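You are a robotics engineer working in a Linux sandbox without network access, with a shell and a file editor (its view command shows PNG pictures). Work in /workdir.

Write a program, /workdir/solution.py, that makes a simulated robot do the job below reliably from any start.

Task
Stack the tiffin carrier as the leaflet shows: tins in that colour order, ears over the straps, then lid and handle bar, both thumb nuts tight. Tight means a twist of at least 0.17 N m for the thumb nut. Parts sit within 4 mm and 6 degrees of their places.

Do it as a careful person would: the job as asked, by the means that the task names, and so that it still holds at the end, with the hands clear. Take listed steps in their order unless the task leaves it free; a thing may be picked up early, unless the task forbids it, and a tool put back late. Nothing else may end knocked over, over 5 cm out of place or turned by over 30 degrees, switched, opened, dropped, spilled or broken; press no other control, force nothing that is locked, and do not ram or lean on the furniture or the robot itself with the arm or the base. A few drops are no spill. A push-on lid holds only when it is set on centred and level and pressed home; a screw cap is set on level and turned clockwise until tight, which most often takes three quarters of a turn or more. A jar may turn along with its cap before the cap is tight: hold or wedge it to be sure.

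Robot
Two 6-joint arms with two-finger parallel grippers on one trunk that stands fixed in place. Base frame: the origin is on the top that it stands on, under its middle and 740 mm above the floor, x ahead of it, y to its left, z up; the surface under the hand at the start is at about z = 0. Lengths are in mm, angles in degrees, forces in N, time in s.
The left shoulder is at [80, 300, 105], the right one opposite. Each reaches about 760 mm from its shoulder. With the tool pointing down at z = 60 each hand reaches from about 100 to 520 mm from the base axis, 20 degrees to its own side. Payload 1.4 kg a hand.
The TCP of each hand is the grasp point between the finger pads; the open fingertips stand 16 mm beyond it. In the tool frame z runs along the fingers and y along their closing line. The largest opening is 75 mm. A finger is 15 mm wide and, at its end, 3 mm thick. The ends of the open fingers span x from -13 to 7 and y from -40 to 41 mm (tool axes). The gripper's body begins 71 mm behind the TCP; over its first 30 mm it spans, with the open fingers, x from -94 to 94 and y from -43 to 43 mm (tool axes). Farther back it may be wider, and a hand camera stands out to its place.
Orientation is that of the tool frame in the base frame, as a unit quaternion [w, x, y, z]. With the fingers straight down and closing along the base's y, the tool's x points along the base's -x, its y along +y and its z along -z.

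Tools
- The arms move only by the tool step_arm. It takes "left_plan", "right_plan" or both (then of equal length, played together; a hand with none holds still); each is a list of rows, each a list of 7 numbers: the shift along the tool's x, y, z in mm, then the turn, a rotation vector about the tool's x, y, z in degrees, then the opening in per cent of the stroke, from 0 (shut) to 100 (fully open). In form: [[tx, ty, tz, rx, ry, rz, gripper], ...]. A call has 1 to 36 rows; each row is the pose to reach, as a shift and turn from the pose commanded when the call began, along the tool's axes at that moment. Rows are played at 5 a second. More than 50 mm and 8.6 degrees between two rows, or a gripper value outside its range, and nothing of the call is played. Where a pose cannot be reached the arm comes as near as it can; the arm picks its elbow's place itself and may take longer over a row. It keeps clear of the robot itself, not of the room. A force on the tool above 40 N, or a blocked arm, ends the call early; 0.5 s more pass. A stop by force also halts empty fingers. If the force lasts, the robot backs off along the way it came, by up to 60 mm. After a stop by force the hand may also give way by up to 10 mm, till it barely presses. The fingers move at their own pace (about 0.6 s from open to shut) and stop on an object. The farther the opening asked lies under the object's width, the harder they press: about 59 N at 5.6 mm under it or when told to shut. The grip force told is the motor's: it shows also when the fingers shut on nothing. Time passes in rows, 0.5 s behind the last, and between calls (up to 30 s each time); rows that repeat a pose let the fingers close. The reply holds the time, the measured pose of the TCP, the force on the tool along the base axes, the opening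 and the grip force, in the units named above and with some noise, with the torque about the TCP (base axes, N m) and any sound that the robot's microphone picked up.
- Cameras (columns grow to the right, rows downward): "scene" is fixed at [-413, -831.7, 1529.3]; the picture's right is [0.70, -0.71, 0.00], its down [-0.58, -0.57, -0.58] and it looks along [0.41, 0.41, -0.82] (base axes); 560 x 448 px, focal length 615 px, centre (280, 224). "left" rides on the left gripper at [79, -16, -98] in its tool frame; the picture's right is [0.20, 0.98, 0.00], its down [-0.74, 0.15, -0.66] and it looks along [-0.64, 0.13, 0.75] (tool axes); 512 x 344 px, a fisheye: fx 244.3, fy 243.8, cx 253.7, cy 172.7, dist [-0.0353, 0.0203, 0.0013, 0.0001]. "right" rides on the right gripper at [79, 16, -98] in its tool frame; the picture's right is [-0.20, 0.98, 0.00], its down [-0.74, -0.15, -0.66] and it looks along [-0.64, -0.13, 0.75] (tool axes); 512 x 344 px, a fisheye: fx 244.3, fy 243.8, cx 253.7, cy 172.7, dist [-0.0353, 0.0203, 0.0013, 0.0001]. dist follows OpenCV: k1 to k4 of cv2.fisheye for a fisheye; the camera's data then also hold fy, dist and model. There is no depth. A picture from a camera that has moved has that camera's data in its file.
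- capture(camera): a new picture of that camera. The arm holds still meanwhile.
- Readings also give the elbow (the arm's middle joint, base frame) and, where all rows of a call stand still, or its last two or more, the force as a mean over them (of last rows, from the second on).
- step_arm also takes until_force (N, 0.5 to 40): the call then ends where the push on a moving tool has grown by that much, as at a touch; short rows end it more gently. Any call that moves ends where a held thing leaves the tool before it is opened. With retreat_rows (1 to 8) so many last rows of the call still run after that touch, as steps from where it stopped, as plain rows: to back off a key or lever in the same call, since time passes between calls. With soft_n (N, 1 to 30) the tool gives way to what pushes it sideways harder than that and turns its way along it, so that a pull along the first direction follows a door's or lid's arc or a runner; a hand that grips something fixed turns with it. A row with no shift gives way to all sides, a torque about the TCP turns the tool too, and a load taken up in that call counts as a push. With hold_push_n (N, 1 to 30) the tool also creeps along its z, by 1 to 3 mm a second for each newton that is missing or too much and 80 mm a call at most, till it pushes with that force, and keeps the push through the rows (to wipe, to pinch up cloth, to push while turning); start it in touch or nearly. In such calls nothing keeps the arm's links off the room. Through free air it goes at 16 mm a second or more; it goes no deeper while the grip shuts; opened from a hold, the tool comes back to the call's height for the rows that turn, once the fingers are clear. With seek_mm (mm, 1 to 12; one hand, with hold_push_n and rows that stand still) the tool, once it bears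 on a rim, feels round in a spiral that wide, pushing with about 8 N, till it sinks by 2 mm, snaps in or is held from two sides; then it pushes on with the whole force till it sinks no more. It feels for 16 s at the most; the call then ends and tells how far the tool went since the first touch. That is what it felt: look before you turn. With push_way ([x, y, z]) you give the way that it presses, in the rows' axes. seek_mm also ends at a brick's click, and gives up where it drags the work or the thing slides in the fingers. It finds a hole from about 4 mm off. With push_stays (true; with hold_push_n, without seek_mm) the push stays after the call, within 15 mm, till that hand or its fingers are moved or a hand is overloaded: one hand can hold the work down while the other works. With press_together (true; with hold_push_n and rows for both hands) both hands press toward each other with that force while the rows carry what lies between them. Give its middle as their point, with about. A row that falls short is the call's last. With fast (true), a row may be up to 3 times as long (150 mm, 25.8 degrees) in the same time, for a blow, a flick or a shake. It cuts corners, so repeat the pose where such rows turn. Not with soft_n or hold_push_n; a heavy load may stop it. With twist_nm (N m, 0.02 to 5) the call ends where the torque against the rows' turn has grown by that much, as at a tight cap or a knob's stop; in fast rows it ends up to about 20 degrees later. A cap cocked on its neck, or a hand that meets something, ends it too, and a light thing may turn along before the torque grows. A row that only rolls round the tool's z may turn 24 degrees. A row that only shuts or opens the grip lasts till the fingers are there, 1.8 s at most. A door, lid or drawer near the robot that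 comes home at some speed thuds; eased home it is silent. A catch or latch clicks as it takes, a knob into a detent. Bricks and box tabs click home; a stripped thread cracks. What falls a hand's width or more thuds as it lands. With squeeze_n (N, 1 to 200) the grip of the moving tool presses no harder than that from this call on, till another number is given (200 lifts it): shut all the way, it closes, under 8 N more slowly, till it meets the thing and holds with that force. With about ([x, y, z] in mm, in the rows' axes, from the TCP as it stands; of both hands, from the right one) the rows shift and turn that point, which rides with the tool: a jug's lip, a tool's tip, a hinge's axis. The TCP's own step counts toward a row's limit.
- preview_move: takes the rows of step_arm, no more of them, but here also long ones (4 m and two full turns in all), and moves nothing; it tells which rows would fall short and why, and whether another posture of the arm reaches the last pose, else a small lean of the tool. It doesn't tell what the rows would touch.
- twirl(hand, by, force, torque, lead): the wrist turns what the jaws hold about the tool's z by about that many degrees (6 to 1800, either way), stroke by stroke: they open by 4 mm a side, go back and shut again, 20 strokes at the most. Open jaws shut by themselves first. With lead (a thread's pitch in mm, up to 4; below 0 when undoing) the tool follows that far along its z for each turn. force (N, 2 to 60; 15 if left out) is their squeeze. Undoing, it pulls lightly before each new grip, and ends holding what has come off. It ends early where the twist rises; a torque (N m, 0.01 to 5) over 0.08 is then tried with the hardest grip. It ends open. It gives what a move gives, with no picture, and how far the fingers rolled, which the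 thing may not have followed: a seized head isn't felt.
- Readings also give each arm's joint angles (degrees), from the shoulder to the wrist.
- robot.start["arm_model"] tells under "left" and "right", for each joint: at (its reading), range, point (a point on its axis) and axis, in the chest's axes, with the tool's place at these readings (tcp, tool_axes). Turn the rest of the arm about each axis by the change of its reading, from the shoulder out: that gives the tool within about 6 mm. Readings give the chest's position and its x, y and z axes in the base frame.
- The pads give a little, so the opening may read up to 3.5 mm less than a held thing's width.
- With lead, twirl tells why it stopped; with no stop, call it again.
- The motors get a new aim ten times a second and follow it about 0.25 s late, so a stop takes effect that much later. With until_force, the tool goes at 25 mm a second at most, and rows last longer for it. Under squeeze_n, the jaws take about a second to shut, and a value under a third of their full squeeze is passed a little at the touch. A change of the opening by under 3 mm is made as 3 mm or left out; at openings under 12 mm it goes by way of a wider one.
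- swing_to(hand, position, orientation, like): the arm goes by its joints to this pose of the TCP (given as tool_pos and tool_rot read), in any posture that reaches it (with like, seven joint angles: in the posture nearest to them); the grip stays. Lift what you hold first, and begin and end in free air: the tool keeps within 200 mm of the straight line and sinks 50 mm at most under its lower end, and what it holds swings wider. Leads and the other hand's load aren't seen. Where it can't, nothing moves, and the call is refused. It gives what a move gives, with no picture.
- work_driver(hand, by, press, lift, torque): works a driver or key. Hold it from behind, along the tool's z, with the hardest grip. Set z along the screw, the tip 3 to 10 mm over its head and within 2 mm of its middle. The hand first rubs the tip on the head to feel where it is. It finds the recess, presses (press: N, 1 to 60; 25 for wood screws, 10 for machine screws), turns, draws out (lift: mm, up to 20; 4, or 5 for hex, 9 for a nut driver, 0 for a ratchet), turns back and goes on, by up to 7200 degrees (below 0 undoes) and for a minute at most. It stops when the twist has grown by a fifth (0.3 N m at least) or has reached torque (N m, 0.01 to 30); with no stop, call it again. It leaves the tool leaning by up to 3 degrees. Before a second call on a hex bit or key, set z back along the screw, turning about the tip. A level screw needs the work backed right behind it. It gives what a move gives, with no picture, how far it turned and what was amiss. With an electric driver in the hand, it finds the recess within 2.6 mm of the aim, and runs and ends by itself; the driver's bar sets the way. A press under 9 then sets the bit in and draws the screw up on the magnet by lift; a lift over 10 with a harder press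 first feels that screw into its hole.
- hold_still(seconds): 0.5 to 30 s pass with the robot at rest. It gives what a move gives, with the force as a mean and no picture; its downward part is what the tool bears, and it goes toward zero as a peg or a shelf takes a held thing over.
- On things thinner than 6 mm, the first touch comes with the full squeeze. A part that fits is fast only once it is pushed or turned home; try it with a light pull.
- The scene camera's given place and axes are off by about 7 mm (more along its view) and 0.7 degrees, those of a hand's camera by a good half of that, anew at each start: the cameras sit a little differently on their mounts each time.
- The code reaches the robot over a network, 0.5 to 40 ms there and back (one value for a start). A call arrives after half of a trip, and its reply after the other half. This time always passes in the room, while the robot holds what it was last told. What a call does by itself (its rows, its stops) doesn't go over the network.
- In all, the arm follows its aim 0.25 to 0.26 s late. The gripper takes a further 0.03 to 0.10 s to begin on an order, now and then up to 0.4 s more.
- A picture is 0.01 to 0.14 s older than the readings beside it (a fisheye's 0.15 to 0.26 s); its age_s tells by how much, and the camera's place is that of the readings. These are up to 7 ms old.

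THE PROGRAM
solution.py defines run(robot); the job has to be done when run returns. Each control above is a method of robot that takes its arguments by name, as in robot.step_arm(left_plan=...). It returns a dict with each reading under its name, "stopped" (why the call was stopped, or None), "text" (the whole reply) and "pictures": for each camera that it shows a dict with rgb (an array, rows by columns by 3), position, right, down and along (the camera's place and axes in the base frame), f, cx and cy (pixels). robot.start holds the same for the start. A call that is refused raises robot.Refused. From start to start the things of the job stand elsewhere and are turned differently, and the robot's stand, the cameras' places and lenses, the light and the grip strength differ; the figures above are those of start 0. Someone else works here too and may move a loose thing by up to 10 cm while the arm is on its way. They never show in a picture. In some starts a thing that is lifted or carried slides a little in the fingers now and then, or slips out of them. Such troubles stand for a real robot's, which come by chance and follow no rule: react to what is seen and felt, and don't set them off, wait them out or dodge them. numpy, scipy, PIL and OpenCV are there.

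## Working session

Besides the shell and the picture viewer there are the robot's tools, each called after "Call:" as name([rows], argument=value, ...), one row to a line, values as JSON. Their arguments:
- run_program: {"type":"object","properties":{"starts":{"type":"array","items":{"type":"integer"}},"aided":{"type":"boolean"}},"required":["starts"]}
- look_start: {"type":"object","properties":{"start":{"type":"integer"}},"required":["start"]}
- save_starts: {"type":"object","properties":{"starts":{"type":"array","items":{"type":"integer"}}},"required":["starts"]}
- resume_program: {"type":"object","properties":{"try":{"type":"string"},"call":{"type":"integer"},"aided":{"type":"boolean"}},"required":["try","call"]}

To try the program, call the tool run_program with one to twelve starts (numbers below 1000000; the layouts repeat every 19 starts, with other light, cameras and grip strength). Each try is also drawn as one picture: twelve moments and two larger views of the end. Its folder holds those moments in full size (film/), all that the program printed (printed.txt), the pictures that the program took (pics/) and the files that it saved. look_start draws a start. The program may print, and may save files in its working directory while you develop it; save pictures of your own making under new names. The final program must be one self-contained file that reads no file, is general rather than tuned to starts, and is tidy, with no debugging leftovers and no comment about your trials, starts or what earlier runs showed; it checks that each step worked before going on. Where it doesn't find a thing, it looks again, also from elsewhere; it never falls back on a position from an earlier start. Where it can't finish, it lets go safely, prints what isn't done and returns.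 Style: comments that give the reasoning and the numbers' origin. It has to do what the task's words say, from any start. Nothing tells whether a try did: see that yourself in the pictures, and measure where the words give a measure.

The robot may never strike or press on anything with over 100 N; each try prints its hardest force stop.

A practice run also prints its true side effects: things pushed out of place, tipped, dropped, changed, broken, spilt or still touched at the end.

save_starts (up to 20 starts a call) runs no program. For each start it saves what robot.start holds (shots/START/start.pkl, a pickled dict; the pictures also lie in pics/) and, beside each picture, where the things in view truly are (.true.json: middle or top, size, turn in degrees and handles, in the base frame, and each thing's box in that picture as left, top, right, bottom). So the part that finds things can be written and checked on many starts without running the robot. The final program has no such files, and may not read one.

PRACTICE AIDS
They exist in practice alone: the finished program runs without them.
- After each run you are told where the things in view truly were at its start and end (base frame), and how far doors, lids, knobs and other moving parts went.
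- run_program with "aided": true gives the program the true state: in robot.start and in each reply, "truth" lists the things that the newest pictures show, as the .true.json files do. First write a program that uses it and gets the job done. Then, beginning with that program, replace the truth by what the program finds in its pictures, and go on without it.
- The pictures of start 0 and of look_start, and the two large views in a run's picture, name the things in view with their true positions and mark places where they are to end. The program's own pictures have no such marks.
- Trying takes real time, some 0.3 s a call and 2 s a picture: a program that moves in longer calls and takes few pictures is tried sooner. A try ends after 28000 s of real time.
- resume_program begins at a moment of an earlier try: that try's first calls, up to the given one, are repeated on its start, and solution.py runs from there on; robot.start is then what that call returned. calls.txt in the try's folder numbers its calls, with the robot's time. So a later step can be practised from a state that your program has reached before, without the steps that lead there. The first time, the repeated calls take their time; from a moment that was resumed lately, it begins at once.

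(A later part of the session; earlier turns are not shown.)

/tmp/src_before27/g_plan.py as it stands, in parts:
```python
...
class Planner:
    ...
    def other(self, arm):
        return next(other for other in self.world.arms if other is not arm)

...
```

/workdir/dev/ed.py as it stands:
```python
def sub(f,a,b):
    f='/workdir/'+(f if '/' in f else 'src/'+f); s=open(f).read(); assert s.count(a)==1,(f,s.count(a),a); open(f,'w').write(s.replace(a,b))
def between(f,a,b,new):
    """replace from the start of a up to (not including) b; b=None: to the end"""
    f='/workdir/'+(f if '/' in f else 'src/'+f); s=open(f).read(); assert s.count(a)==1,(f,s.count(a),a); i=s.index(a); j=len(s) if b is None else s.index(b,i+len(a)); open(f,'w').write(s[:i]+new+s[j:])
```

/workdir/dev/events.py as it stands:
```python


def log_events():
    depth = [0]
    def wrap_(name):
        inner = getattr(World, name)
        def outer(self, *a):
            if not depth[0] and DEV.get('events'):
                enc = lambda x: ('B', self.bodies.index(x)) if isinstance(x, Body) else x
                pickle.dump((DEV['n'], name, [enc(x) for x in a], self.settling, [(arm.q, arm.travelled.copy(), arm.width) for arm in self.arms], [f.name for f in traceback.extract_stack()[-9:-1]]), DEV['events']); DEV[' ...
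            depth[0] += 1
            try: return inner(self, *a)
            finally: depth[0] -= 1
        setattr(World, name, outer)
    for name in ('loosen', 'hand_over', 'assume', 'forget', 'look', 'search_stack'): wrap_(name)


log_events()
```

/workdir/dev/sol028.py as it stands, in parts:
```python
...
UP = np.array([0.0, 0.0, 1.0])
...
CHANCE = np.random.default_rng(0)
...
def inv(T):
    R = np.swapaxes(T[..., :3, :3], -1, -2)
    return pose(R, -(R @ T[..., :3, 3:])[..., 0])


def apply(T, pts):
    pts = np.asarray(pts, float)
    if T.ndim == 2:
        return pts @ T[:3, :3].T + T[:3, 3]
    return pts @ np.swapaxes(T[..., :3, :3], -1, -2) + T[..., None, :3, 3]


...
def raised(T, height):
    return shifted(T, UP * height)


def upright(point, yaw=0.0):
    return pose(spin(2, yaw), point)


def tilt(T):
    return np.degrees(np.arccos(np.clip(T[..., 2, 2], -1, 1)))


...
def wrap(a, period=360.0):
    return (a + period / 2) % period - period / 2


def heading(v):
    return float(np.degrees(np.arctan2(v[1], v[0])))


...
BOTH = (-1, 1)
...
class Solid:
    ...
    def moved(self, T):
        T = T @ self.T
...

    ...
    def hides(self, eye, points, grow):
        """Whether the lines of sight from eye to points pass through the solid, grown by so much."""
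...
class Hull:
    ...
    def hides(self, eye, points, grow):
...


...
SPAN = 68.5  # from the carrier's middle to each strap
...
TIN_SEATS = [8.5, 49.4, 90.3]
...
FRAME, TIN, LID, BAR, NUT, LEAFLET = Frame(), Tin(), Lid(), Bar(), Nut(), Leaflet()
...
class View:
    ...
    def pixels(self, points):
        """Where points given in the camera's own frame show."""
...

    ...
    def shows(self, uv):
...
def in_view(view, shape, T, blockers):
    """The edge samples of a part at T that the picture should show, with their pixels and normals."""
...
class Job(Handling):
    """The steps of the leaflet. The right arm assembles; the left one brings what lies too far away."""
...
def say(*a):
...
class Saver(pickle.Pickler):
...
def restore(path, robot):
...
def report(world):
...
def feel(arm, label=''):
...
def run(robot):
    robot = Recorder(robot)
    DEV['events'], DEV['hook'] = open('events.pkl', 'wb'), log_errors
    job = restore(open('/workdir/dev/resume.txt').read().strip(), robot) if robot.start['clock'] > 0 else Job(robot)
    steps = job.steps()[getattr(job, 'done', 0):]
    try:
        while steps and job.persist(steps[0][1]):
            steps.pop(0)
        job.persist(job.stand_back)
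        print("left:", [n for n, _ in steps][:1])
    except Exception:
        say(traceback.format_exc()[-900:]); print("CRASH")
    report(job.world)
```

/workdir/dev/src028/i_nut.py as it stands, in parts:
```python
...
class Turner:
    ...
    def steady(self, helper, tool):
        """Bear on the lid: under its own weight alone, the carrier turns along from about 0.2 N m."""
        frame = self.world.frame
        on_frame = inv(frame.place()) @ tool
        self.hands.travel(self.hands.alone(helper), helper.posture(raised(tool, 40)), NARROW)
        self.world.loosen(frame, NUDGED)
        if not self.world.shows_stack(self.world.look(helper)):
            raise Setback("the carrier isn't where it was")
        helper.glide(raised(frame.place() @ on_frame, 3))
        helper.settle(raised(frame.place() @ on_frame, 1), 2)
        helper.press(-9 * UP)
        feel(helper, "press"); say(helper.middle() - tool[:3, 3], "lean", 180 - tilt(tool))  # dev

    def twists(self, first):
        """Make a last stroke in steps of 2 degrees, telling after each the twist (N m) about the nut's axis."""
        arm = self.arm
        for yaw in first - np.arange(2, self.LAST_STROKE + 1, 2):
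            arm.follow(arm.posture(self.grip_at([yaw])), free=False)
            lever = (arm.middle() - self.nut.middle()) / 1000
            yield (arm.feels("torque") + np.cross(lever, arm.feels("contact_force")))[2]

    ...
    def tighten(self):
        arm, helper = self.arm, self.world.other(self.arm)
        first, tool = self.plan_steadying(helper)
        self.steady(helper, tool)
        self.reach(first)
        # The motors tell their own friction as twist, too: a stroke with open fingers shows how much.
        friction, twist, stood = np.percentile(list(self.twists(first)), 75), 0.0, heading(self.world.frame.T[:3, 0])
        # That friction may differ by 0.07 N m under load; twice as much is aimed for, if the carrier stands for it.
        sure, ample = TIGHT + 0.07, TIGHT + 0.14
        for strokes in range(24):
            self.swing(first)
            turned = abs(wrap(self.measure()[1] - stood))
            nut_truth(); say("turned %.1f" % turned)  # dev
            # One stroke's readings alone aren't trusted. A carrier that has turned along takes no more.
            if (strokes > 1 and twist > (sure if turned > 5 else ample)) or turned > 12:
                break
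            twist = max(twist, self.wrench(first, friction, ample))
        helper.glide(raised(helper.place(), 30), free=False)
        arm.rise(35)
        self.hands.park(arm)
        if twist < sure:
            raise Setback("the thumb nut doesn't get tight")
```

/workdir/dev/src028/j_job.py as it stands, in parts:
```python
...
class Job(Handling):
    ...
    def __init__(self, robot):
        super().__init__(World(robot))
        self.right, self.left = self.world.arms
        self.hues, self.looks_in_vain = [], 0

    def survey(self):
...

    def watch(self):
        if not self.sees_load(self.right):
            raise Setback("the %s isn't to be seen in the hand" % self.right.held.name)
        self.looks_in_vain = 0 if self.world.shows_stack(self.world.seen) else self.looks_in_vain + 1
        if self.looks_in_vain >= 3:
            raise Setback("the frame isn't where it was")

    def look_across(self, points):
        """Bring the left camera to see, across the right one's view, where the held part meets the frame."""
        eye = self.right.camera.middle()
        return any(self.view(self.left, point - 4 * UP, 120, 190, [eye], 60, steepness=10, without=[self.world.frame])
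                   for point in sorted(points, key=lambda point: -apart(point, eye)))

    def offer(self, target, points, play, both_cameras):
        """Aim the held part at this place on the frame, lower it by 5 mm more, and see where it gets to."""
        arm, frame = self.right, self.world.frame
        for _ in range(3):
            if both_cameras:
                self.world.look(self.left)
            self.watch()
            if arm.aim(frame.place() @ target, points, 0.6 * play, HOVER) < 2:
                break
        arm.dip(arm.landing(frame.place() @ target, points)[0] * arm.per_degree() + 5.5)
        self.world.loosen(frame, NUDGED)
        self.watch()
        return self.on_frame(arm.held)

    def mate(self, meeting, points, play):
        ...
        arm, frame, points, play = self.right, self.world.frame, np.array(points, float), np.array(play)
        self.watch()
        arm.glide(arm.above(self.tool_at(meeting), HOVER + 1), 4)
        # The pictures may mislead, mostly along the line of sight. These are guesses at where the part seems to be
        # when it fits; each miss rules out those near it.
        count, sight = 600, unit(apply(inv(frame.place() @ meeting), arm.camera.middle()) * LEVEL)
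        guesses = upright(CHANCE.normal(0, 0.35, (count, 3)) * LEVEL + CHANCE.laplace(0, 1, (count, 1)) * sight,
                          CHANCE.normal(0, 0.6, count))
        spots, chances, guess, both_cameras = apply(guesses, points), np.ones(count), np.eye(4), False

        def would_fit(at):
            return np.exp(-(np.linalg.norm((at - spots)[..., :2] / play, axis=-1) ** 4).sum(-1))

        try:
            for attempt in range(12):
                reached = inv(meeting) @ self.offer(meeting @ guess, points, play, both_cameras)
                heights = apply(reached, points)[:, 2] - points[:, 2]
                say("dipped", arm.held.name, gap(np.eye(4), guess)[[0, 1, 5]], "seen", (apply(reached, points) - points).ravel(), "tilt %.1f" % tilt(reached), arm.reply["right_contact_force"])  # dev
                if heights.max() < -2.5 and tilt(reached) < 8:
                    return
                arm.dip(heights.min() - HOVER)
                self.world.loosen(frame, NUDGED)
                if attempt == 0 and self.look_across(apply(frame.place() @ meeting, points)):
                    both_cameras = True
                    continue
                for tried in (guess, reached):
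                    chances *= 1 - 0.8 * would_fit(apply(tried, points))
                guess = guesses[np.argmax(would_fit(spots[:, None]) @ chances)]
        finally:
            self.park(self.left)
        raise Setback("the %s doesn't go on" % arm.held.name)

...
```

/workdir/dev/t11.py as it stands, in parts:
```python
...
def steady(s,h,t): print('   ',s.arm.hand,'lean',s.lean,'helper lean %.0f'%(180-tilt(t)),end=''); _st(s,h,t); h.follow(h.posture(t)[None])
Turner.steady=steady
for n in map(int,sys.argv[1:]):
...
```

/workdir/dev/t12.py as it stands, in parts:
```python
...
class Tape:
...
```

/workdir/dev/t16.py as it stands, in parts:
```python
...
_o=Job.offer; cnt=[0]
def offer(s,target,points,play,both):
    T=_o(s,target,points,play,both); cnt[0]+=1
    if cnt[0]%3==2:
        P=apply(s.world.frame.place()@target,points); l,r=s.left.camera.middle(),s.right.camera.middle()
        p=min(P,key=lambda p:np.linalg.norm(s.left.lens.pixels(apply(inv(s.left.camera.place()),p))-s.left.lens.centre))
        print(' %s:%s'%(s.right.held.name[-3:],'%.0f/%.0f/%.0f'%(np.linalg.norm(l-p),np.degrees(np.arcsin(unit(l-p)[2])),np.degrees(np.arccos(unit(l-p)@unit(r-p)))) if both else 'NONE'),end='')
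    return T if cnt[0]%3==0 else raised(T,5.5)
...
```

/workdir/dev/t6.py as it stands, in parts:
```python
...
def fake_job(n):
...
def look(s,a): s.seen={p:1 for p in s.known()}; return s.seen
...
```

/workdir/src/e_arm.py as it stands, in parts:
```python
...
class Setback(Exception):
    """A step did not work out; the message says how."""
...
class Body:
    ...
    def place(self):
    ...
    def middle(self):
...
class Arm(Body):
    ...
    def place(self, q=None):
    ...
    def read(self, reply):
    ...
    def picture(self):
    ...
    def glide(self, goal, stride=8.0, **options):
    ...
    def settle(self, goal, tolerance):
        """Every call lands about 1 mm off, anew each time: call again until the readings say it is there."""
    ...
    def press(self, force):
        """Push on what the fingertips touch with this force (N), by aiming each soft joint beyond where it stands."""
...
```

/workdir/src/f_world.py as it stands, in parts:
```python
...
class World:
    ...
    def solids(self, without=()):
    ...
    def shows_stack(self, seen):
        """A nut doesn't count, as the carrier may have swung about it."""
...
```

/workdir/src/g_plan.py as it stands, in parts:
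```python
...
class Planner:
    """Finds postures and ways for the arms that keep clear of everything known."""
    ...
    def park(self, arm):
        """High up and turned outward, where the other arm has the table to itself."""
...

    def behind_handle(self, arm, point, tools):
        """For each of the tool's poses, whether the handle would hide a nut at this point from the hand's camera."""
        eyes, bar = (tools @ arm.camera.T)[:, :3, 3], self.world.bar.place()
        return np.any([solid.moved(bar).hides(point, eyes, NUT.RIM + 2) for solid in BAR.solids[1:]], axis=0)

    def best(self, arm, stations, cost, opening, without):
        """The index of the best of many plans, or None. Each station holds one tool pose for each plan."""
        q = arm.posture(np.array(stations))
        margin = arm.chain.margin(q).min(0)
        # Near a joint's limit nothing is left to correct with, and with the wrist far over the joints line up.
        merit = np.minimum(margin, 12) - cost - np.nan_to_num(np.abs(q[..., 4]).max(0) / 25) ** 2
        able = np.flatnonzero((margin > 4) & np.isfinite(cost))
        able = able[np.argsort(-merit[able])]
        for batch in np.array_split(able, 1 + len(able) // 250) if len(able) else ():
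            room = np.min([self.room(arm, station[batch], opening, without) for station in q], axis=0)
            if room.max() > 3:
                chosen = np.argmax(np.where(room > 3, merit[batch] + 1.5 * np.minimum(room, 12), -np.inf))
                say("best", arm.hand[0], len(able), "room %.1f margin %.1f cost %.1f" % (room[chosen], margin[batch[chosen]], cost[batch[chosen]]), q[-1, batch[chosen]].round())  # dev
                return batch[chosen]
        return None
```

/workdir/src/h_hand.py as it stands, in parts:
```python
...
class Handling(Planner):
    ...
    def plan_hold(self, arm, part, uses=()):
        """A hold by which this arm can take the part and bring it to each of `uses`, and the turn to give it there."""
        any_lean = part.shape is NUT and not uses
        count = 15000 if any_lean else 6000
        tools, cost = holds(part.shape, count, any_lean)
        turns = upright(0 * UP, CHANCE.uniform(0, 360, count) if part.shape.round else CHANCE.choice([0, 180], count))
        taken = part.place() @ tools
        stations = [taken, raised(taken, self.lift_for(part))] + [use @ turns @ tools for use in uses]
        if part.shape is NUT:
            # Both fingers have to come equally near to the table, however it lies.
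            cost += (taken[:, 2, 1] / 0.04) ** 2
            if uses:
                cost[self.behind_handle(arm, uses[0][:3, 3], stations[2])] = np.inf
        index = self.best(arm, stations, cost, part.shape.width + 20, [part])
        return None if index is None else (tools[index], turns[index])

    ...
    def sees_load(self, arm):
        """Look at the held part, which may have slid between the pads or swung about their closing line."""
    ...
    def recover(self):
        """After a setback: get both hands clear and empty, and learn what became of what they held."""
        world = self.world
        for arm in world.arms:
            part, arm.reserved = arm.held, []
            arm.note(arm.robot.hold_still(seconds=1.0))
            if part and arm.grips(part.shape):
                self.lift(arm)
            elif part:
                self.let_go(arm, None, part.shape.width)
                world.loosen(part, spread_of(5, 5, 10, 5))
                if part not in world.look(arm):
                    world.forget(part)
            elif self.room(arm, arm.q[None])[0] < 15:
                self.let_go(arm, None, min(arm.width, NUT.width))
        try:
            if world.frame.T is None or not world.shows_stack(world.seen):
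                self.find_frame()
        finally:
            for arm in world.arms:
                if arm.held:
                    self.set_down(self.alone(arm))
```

```bash
cd /workdir; cat > /tmp/e2.py <<'EOF'
exec(open('/workdir/dev/ed.py').read())
sub('i_nut.py','self.world.other(self.arm)','self.arm.other')
between('i_nut.py','''        helper.glide(raised(frame.place() @ on_frame, 3))''','''    def twists(self''','''        tool = frame.place() @ on_frame
        helper.glide(raised(tool, 3))
        helper.settle(raised(tool, 1), 2)
        helper.press(-9 * UP)
        feel(helper, "press"); say(helper.middle() - tool[:3, 3], "lean", 180 - tilt(tool))  # dev
        if np.linalg.norm(helper.middle() - tool[:3, 3]) > 20:
            raise Setback("the %s hand doesn't bear on the lid" % helper.hand)

''')
between('g_plan.py','    def behind_handle(self','    def best(self','''    def hidden(self, arm, point, tools, solids):
        """For each of the tool's poses, whether this point is behind these solids or outside the hand's picture."""
        cameras = tools @ arm.camera.T
        outside = ~arm.lens.shows(arm.lens.pixels(apply(inv(cameras), [point])))[:, 0]
        return np.any([outside] + [solid.hides(point, cameras[:, :3, 3], 0) for solid in solids], axis=0)

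    def behind_handle(self, arm, point, tools):
        """For each of the tool's poses, whether the handle would hide a nut at this point from the hand's camera."""
        eyes, bar = (tools @ arm.camera.T)[:, :3, 3], self.world.bar.place()
        return np.any([solid.moved(bar).hides(point, eyes, NUT.RIM + 2) for solid in BAR.solids[1:]], axis=0)

''')
sub('h_hand.py','''        if part.shape is NUT:
            # Both fingers''','''        if part.shape is TIN and uses:
            # The camera should see a stud come up under an ear.
            for depth in (10, 25, 45, 70):
                under = [np.array([s * SPAN, 0, TIN.EAR_FOOT - depth]) for s in BOTH]
                cost += 2 * np.all([self.hidden(arm, point, tools, TIN.solids) for point in under], axis=0)
        if part.shape is NUT:
            # Both fingers''')
sub('j_job.py','''        self.hues, self.looks_in_vain = [], 0
''','''        self.hues, self.looks_in_vain, self.both_cameras = [], 0, False
''')
between('j_job.py','    def watch(self):','''        if self.looks_in_vain >= 3''','''    def watch(self):
        """See the held part and, at least at every third look, the frame."""
        world = self.world
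        across = self.both_cameras and world.shows_stack(world.look(self.left))
        if not self.sees_load(self.right):
            raise Setback("the %s isn't to be seen in the hand" % self.right.held.name)
        self.looks_in_vain = 0 if across or world.shows_stack(world.seen) else self.looks_in_vain + 1
''')
sub('j_job.py','def offer(self, target, points, play, both_cameras):','def offer(self, target, points, play):')
sub('j_job.py','''            if both_cameras:
                self.world.look(self.left)
''','')
sub('j_job.py','''        spots, chances, guess, both_cameras = apply(guesses, points), np.ones(count), np.eye(4), False
''','''        spots, chances, guess = apply(guesses, points), np.ones(count), np.eye(4)
''')
between('j_job.py','''        try:
            for attempt in range(12):''','''                heights = apply(reached''','''        try:
            self.both_cameras = self.looks_in_vain > 1 and self.look_across(meeting, points)
            for attempt in range(12):
                reached = inv(meeting) @ self.offer(meeting @ guess, points, play)
''')
between('j_job.py','''                if attempt == 0 and self.look_across''','''                for tried in''','''                if attempt == 0 and not self.both_cameras and self.look_across(meeting, points):
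                    self.both_cameras = True
                    continue
''')
sub('j_job.py','''        finally:
            self.park(self.left)
''','''        finally:
            self.both_cameras = False
            self.park(self.left)
''')
sub('j_job.py','''    def look_across(self, points):''','''    def look_across(self, meeting, points):''')
sub('j_job.py','''        eye = self.right.camera.middle()
        return any(''','''        eye, points = self.right.camera.middle(), apply(self.world.frame.place() @ meeting, points)
        return any(''')
sub('dev/t16.py','def offer(s,target,points,play,both):\n    T=_o(s,target,points,play,both);','def offer(s,target,points,play):\n    both=s.both_cameras; T=_o(s,target,points,play);')
EOF
python3 /tmp/e2.py
cat > dev/t25.py <<'EOF'
# how much of the frame the camera sees over the studs with the chosen hold
__name__='x'
exec(open('/workdir/dev/t6.py').read())
_h=Planner.hidden
for n in range(19):
    job=fake_job(n); W=job.world; arm=job.right; job.park(job.left); out=[]
    for use in (0,1):
      Planner.hidden=_h if use else (lambda s,a,p,t,so: np.zeros(len(t),bool))
      for level in (0,2):
        z=TIN_SEATS[level]; studs=FRAME.STUD_TOP-TIN.EAR_FOOT-z; tin=W.tins[0]
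        uses=[W.frame.place()@upright((z+h)*UP) for h in [0, studs / 3, 2 * studs / 3, studs + 18]]
        plan=job.plan_hold(arm,tin,uses)
        if plan is None: out.append('none'); continue
        hold,turn=plan; c=[]
        for h in (43,5):
            T=raised(uses[0],studs+h)@turn; v=arm.lens; v.T=T@hold@arm.camera.T
            c.append(len(in_view(v,FRAME,W.frame.place(),[s.moved(T) for s in TIN.solids])[0]))
        out.append('lean %2.0f at %4.0f %3d/%3d'%(180-tilt(hold),wrap(heading(hold[:3,3]),180),*c))
      out.append('|')
    print(n,*out)
EOF
export OMP_NUM_THREADS=1 OPENBLAS_NUM_THREADS=1; cat dev/lib.py | head -5; cat dev/rp.py | head -4; python3 dev/t25.py
```

```text
import pickle,json,sys,glob,time,os
for _f in sorted(glob.glob('/workdir/src/*.py')): exec(compile(open(_f).read(),_f,'exec'))
np.set_printoptions(precision=2,suppress=True,linewidth=200,floatmode='fixed',sign=' ')
def canvas(v,s=2): return cv2.resize(np.clip(v.rgb[...,::-1],0,255).astype(np.uint8),None,fx=s,fy=s,interpolation=cv2.INTER_CUBIC)
def dots(im,uv,col,s=2,r=0):
# replay helpers: exec after lib.py
exec(open('/workdir/dev/harness.py').read())
def load(run):
    out=[]
0 lean 35 at   77  91/ 93 lean 23 at   46 150/139 | lean 39 at   63  94/108 lean 23 at   53 134/120 |
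1 lean 23 at  -66  76/ 66 lean 23 at  -49  56/ 51 | lean 21 at  -59  75/ 68 lean 22 at  -40  83/ 67 |
2 lean 21 at  -70  77/ 64 lean 23 at   47  38/ 32 | lean 21 at  -65  77/ 67 lean 21 at  -63  75/ 69 |
3 lean 21 at  -64  74/ 66 lean 22 at  -46  77/ 69 | lean 20 at  -67  75/ 66 lean 23 at  -43  80/ 68 |
4 lean 22 at  -64  75/ 68 lean 21 at  -41  82/ 70 | lean 20 at  -55  78/ 71 lean 21 at  -40  82/ 72 |
5 lean 34 at   75  92/ 96 lean 23 at   51 139/125 | lean 35 at   73  94/ 97 lean 23 at   50 139/125 |
6 lean 39 at   67  92/104 lean 23 at   49 146/133 | lean 38 at   65  94/107 lean 22 at   47 148/136 |
7 lean 23 at   88  86/ 66 lean 22 at   65  12/ 32 | lean 25 at   84  89/ 73 lean 25 at   84  90/ 77 |
8 lean 22 at  -61  74/ 65 lean 21 at  -47  77/ 68 | lean 23 at  -71  75/ 62 lean 20 at  -44  80/ 72 |
9 lean 23 at  -85  14/ 16 lean 20 at  -39  83/ 71 | lean 22 at  -64  75/ 69 lean 20 at  -47  80/ 71 |
10 lean 22 at   75  14/ 23 lean 22 at  -57  77/ 67 | lean 24 at  -76  74/ 60 lean 23 at  -44  80/ 68 |
11 lean 38 at   66  98/106 lean 25 at  -42  74/ 63 | lean 40 at   62  92/111 lean 23 at   53 133/120 |
12 lean 24 at  -85  14/ 12 lean 24 at  -47  60/ 56 | lean 33 at  -87  79/ 77 lean 22 at  -46  76/ 68 |
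13 lean 20 at  -65  79/ 71 lean 21 at  -49  79/ 71 | lean 20 at  -61  77/ 69 lean 23 at  -41  85/ 69 |
14 lean 28 at   81  91/ 90 lean 25 at   50 136/124 | lean 28 at   80  93/ 92 lean 22 at   56 131/116 |
15 lean 25 at   87  88/ 72 lean 21 at   50  41/ 37 | lean 26 at   85  89/ 77 lean 25 at   81  92/ 79 |
16 lean 19 at  -66  74/ 69 lean 22 at  -52  75/ 68 | lean 21 at  -57  78/ 69 lean 21 at  -53  76/ 68 |
17 lean 29 at   79  92/ 92 lean 22 at   48 147/136 | lean 30 at   79  91/ 90 lean 24 at   49 140/127 |
18 lean 33 at   74  93/ 95 lean 23 at   51 139/122 | lean 33 at   75  93/ 95 lean 23 at   55 129/114 |
```

```bash
cd /workdir; export OMP_NUM_THREADS=1 OPENBLAS_NUM_THREADS=1; (timeout 500 python3 dev/t11.py 1 5 10 2>&1 | tail -12) & (timeout 500 python3 dev/t16.py 3 9 2>&1 | tail; ) ; wait; sed -n '40,80p' dev/t12.py
```

```text
 tin:248/11/71 tin:175/10/81 tin:175/14/73 tin:158/9/90 tin:275/11/65 tin:339/13/65 bar:178/14/68 nut:242/9/61 nut:251/10/71 | 3 [] 20s cpu
 tin:244/10/71 tin:266/13/75 tin:204/12/80 tin:187/12/74 tin:185/12/76 tin:151/12/67 bar:185/15/67 nut:255/13/85 nut:252/13/104 | 9 [] 18s cpu
    left lean 49 helper lean 24Setback: the right hand doesn't bear on the lid.
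    left lean 49 helper lean 22Setback: the right hand doesn't bear on the lid.
    left lean 49 helper lean 24Setback: the right hand doesn't bear on the lid.
5 ['tighten the first nut'] True 17s cpu, 387s sim
    left lean 37 helper lean 30Setback: the right hand doesn't bear on the lid.
    left lean 37 helper lean 23Setback: the right hand doesn't bear on the lid.
    left lean 37 helper lean 31Setback: the right hand doesn't bear on the lid.
    left lean 37 helper lean 26Setback: the right hand doesn't bear on the lid.
    left lean 37 helper lean 27Setback: the right hand doesn't bear on the lid.
    left lean 37 helper lean 27Setback: the right hand doesn't bear on the lid.
    left lean 37 helper lean 28Setback: the right hand doesn't bear on the lid.
10 ['tighten the first nut'] True 18s cpu, 438s sim
        out.append('%s err %s yaw %.1f tilt %.1f/%.1f'%(p.name[:5],(c-t['centre']).round(1),wrap(heading(p.place()[:3,0])-t['yaw'],180),tilt(p.place()),t['tilt']))
    print('      ',' | '.join(out))
    if arm.held and W.frame.T is not None:
        ts=[t for t in DEV['truth'] if t['name']==TRUE_NAMES[arm.held.shape]]; fs=[t for t in DEV['truth'] if t['name']==TRUE_NAMES[FRAME]]
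        if ts and fs:
            p=arm.held; h={TIN:22.5,FRAME:86.5,NUT:7,LID:13.5,BAR:21.8}[p.shape]; c=apply(p.place(),[0,0,h]); t=min(ts,key=lambda t:np.linalg.norm(c-t['centre'])); f=fs[0]
            est=apply(inv(W.frame.place()),c); y=heading(W.frame.place()[:3,0]); fy=y+wrap(f['yaw']-y,180)
            tr=apply(inv(upright([*f['centre'][:2],0],fy)),t['centre'])
            print('       REL',p.name[:5],'est-true',(est-tr).round(1),'yaw %.1f'%wrap(heading(p.place()[:3,0])-y-t['yaw']+fy,180),'true',tr.round(1),'%.0f'%wrap(t['yaw']-fy,180),'tilt',t['tilt'],f['tilt'],'fr',arm.friction)
DEV['hook']=hook
steps=job.steps()[getattr(job,'done',0):]
try:
    while steps and job.persist(steps[0][1]): steps.pop(0)
except Done: pass
report(job.world)
```

```bash
cd /workdir; export OMP_NUM_THREADS=1 OPENBLAS_NUM_THREADS=1; sed -i 's/^Turner.steady=steady/Turner.steady=steady; Arm.press=lambda s,f: None/' dev/t11.py
python3 - <<'EOF'
exec(open('/workdir/dev/ed.py').read())
sub('dev/t12.py','''report(job.world)''','''report(job.world)
if len(sys.argv)>5:
    Tape.__name__='Replayer'
    with open(sys.argv[5],'wb') as f: Saver(f).dump((job, CHANCE.bit_generator.state))''')
between('dev/y2.py','''    job = restore(''','''    try:''','''    words = open('/workdir/dev/resume.txt').read().split()
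    job = restore(words[0], robot) if robot.start['clock'] > 0 else Job(robot)
    steps = job.steps()[getattr(job, 'done', 0):]
    if robot.start['clock'] > 0:
        job.right.other, job.left.other, job.both_cameras = job.left, job.right, False
        steps = ([('recover', job.recover)] + steps)[:1 + int(words[1])]
''')
EOF
mkdir -p /tmp/ck; python3 dev/t12.py dev/sol028.py 028_start56 34 60 /workdir/runs/028_start56/ck/60.pkl | grep -a "SETBACK\|DIVERGED" | cut -c1-120; echo "/workdir/runs/028_start56/ck/60.pkl 1" > dev/resume.txt; (timeout 500 python3 dev/t11.py 1 5 10 2>&1 | tail -12); dev/build.sh dev/events.py dev/truthcmp.py dev/y2.py; sed -n '58,63p' runs/028_start56/calls.txt | cut -c1-100
```

```text
60 92s SETBACK the right arm stopped (stopped in row 10 (right hand): the held thing left the tool; the commanded pose i
    right lean 28 helper lean 39    right lean 25 helper lean 711 [] True 17s cpu, 434s sim
    left lean 49 helper lean 31    right lean 22 helper lean 335 [] True 15s cpu, 391s sim
    left lean 37 helper lean 33    right lean 28 helper lean 3710 [] True 15s cpu, 419s sim
2550 solution.py
58 89.2 s hold_still
59 89.2 s capture
60 92.3 s step_arm
61 93.8 s hold_still
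62 94.9 s step_arm
63 95.6 s swing_to
```

Call:
resume_program(try="028_start56", call=60, aided=true)

```text
start 56: the program ran to its end; ended at 194 s after 91 calls; force stops 0; side effects: none; picture: runs/029_start56/film.png
truly, at the start (base frame, mm): tiffin carrier frame middle [274.0, -149.0, 86.0], turned 103.0 degrees; tiffin tin middle [377.0, -345.0, 31.0], turned -90.0 degrees; tiffin tin middle [189.0, 66.0, 31.0], turned -95.0 degrees; tiffin tin middle [357.0, 37.0, 31.0], turned 86.0 degrees; tiffin lid middle [213.0, -390.0, 22.0], turned 38.0 degrees; handle bar middle [274.0, 174.0, 30.0], turned -5.0 degrees; thumb nut middle [370.0, 235.0, 15.0], turned -79.0 degrees; thumb nut middle [259.0, 268.0, 11.0], turned -165.0 degrees; parts board middle [302.0, -345.0, 4.0], turned -90.0 degrees; tiffin carrier leaflet middle [577.0, -145.0, 133.0], turned -90.0 degrees; parts board middle [269.0, 119.0, 4.0], turned -95.0 degrees; face towel middle [401.0, -558.0, 24.0], its own corners [[390.0, -492.0, 18.0], [431.0, -569.0, 3.0], [431.0, -497.0, 22.0], [301.0, -653.0, 4.0]], 24% lying open; ribbon spool middle [617.0, 485.0, 15.0], turned 90.0 degrees; gift napkin middle [411.0, -728.0, 18.0], its own corners [[356.0, -804.0, 25.0], [456.0, -769.0, 2.0], [456.0, -770.0, 20.0], [312.0, -724.0, 5.0]], 22% lying open
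truly, at the end (base frame, mm): tiffin carrier frame middle [277.0, -148.0, 86.0], turned 102.0 degrees; tiffin tin middle [278.0, -148.0, 31.0], turned -78.0 degrees; tiffin tin middle [189.0, 66.0, 31.0], turned -95.0 degrees; tiffin tin middle [357.0, 37.0, 31.0], turned 86.0 degrees; tiffin lid middle [213.0, -390.0, 22.0], turned 38.0 degrees; handle bar middle [274.0, 174.0, 30.0], turned -5.0 degrees; thumb nut middle [370.0, 235.0, 15.0], turned -79.0 degrees; thumb nut middle [259.0, 268.0, 11.0], turned -165.0 degrees; face towel middle [401.0, -558.0, 24.0], its own corners [[390.0, -492.0, 18.0], [431.0, -569.0, 3.0], [431.0, -497.0, 22.0], [301.0, -653.0, 4.0]], 24% lying open; parts board middle [302.0, -345.0, 4.0], turned -90.0 degrees; parts board middle [269.0, 119.0, 4.0], turned -95.0 degrees; gift napkin middle [411.0, -728.0, 18.0], its own corners [[356.0, -804.0, 25.0], [456.0, -769.0, 2.0], [456.0, -770.0, 20.0], [312.0, -724.0, 5.0]], 22% lying open; ribbon spool middle [617.0, 485.0, 15.0], turned 90.0 degrees
left: []
```

```bash
cd /workdir; grep -av "TRUTH\|REL" runs/029_start56/dev.txt | cut -c1-150 | sed 's/tin[12]:[^ ]* //g; s/lea5:[^ ]* //; s/bar6:[^ ]* //' | head -32
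```

```text
66 98s look r 0.8 | tin0:0.14/143/-1 fra4:0.14/54/-1
70 103s look r 1.1 tin0:0.90/159/0 | fra4:0.23/190/-1
73 109s look r 0.5 tin0:0.90/161/1 lid3:1.00/21/4 fra4:0.70/189/2 | 
73 109s CHECKPOINT 3
76 113s look r 0.4 tin0:0.93/148/1 fra4:0.75/185/4 | 
76 113s   sits tin True [-6.77 24.13 -0.57 -0.40 -0.61 -2.36] rise 0.1
79 117s look r 0.3 tin0:0.95/150/1 fra4:0.88/81/2 | 
79 117s   sits tin True [-6.82 24.18 -0.63 -0.32 -0.20 -2.30] rise -0.3
82 122s look r 0.3 tin0:0.95/166/3 fra4:0.71/81/3 | 
82 122s   sits tin True [-6.86 24.20 -0.62 -0.43 -0.11 -2.30] rise -0.2
82 122s order [0.98 1.00 1.00]
82 122s best r 161 room 13.4 margin 18.9 cost 2.3 [ 32.00 -26.00  21.00 -25.00  25.00  31.00]
82 122s best r 159 room 12.5 margin 12.8 cost 1.6 [ 31.00 -22.00  17.00 -18.00  27.00  39.00]
85 127s look r 0.3 tin0:0.93/160/1 fra4:0.89/73/2 | 
87 130s settle 1 [ 0.34  0.16 -0.70  0.10  0.07  0.16]
88 131s closed tin 3.6 58.1 [ 0.08 -0.47  0.61  0.11  0.23 -0.15]
90 132s look r 0.5 tin0:0.96/109/9 fra4:0.77/42/1 | 
94 139s look r 0.2 tin0:0.94/109/0 fra4:0.83/121/3 | 
94 139s in hand [ 2.81 -1.05  2.09 -1.10  0.48  2.59] [0.37 0.63 0.56 0.21 0.19 0.63] sag [0.00 0.00 0.00 0.00 0.00 0.00]
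97 142s look r 0.2 tin0:0.93/109/0 fra4:0.68/85/1 | 
101 145s settle 4 [-1.69 -1.45 -0.20  0.41 -0.34 -0.32]
103 146s look r 0.2 tin0:0.95/109/0 fra4:0.74/76/1 | 
106 150s look r 0.2 tin0:0.95/109/0 fra4:0.87/110/2 | 
109 152s aim [4.8, 3.8, 2.4, 0.4] h 6.0
111 153s look r 0.2 tin0:0.95/109/0 fra4:0.85/112/1 | 
111 153s aim [0.6] h 5.9
114 155s look r 0.2 tin0:0.96/109/0 fra4:0.88/101/1 | 
114 155s dipped tin [0.00 0.00 0.00] seen [ 0.71 -0.15 -7.14  0.70 -0.25 -8.77] tilt 1.6 [-0.1, 0.9, -0.9]
116 156s look r 0.4 tin0:0.96/109/0 fra4:0.87/101/1 | 
119 159s look r 0.4 tin0:0.94/103/0 fra4:0.92/95/2 | 
122 161s aim [4.6, 3.1, 3.2, 0.2] h 5.3
124 162s look r 0.2 tin0:0.94/108/0 fra4:0.86/95/1 | 
```

```bash
cd /workdir; cp solution.py dev/sol030.py; rm -rf dev/src030; cp -r src dev/src030; df -h /workdir | tail -1
```

```text
/dev/vda        252G   12G   71G  14% /
```

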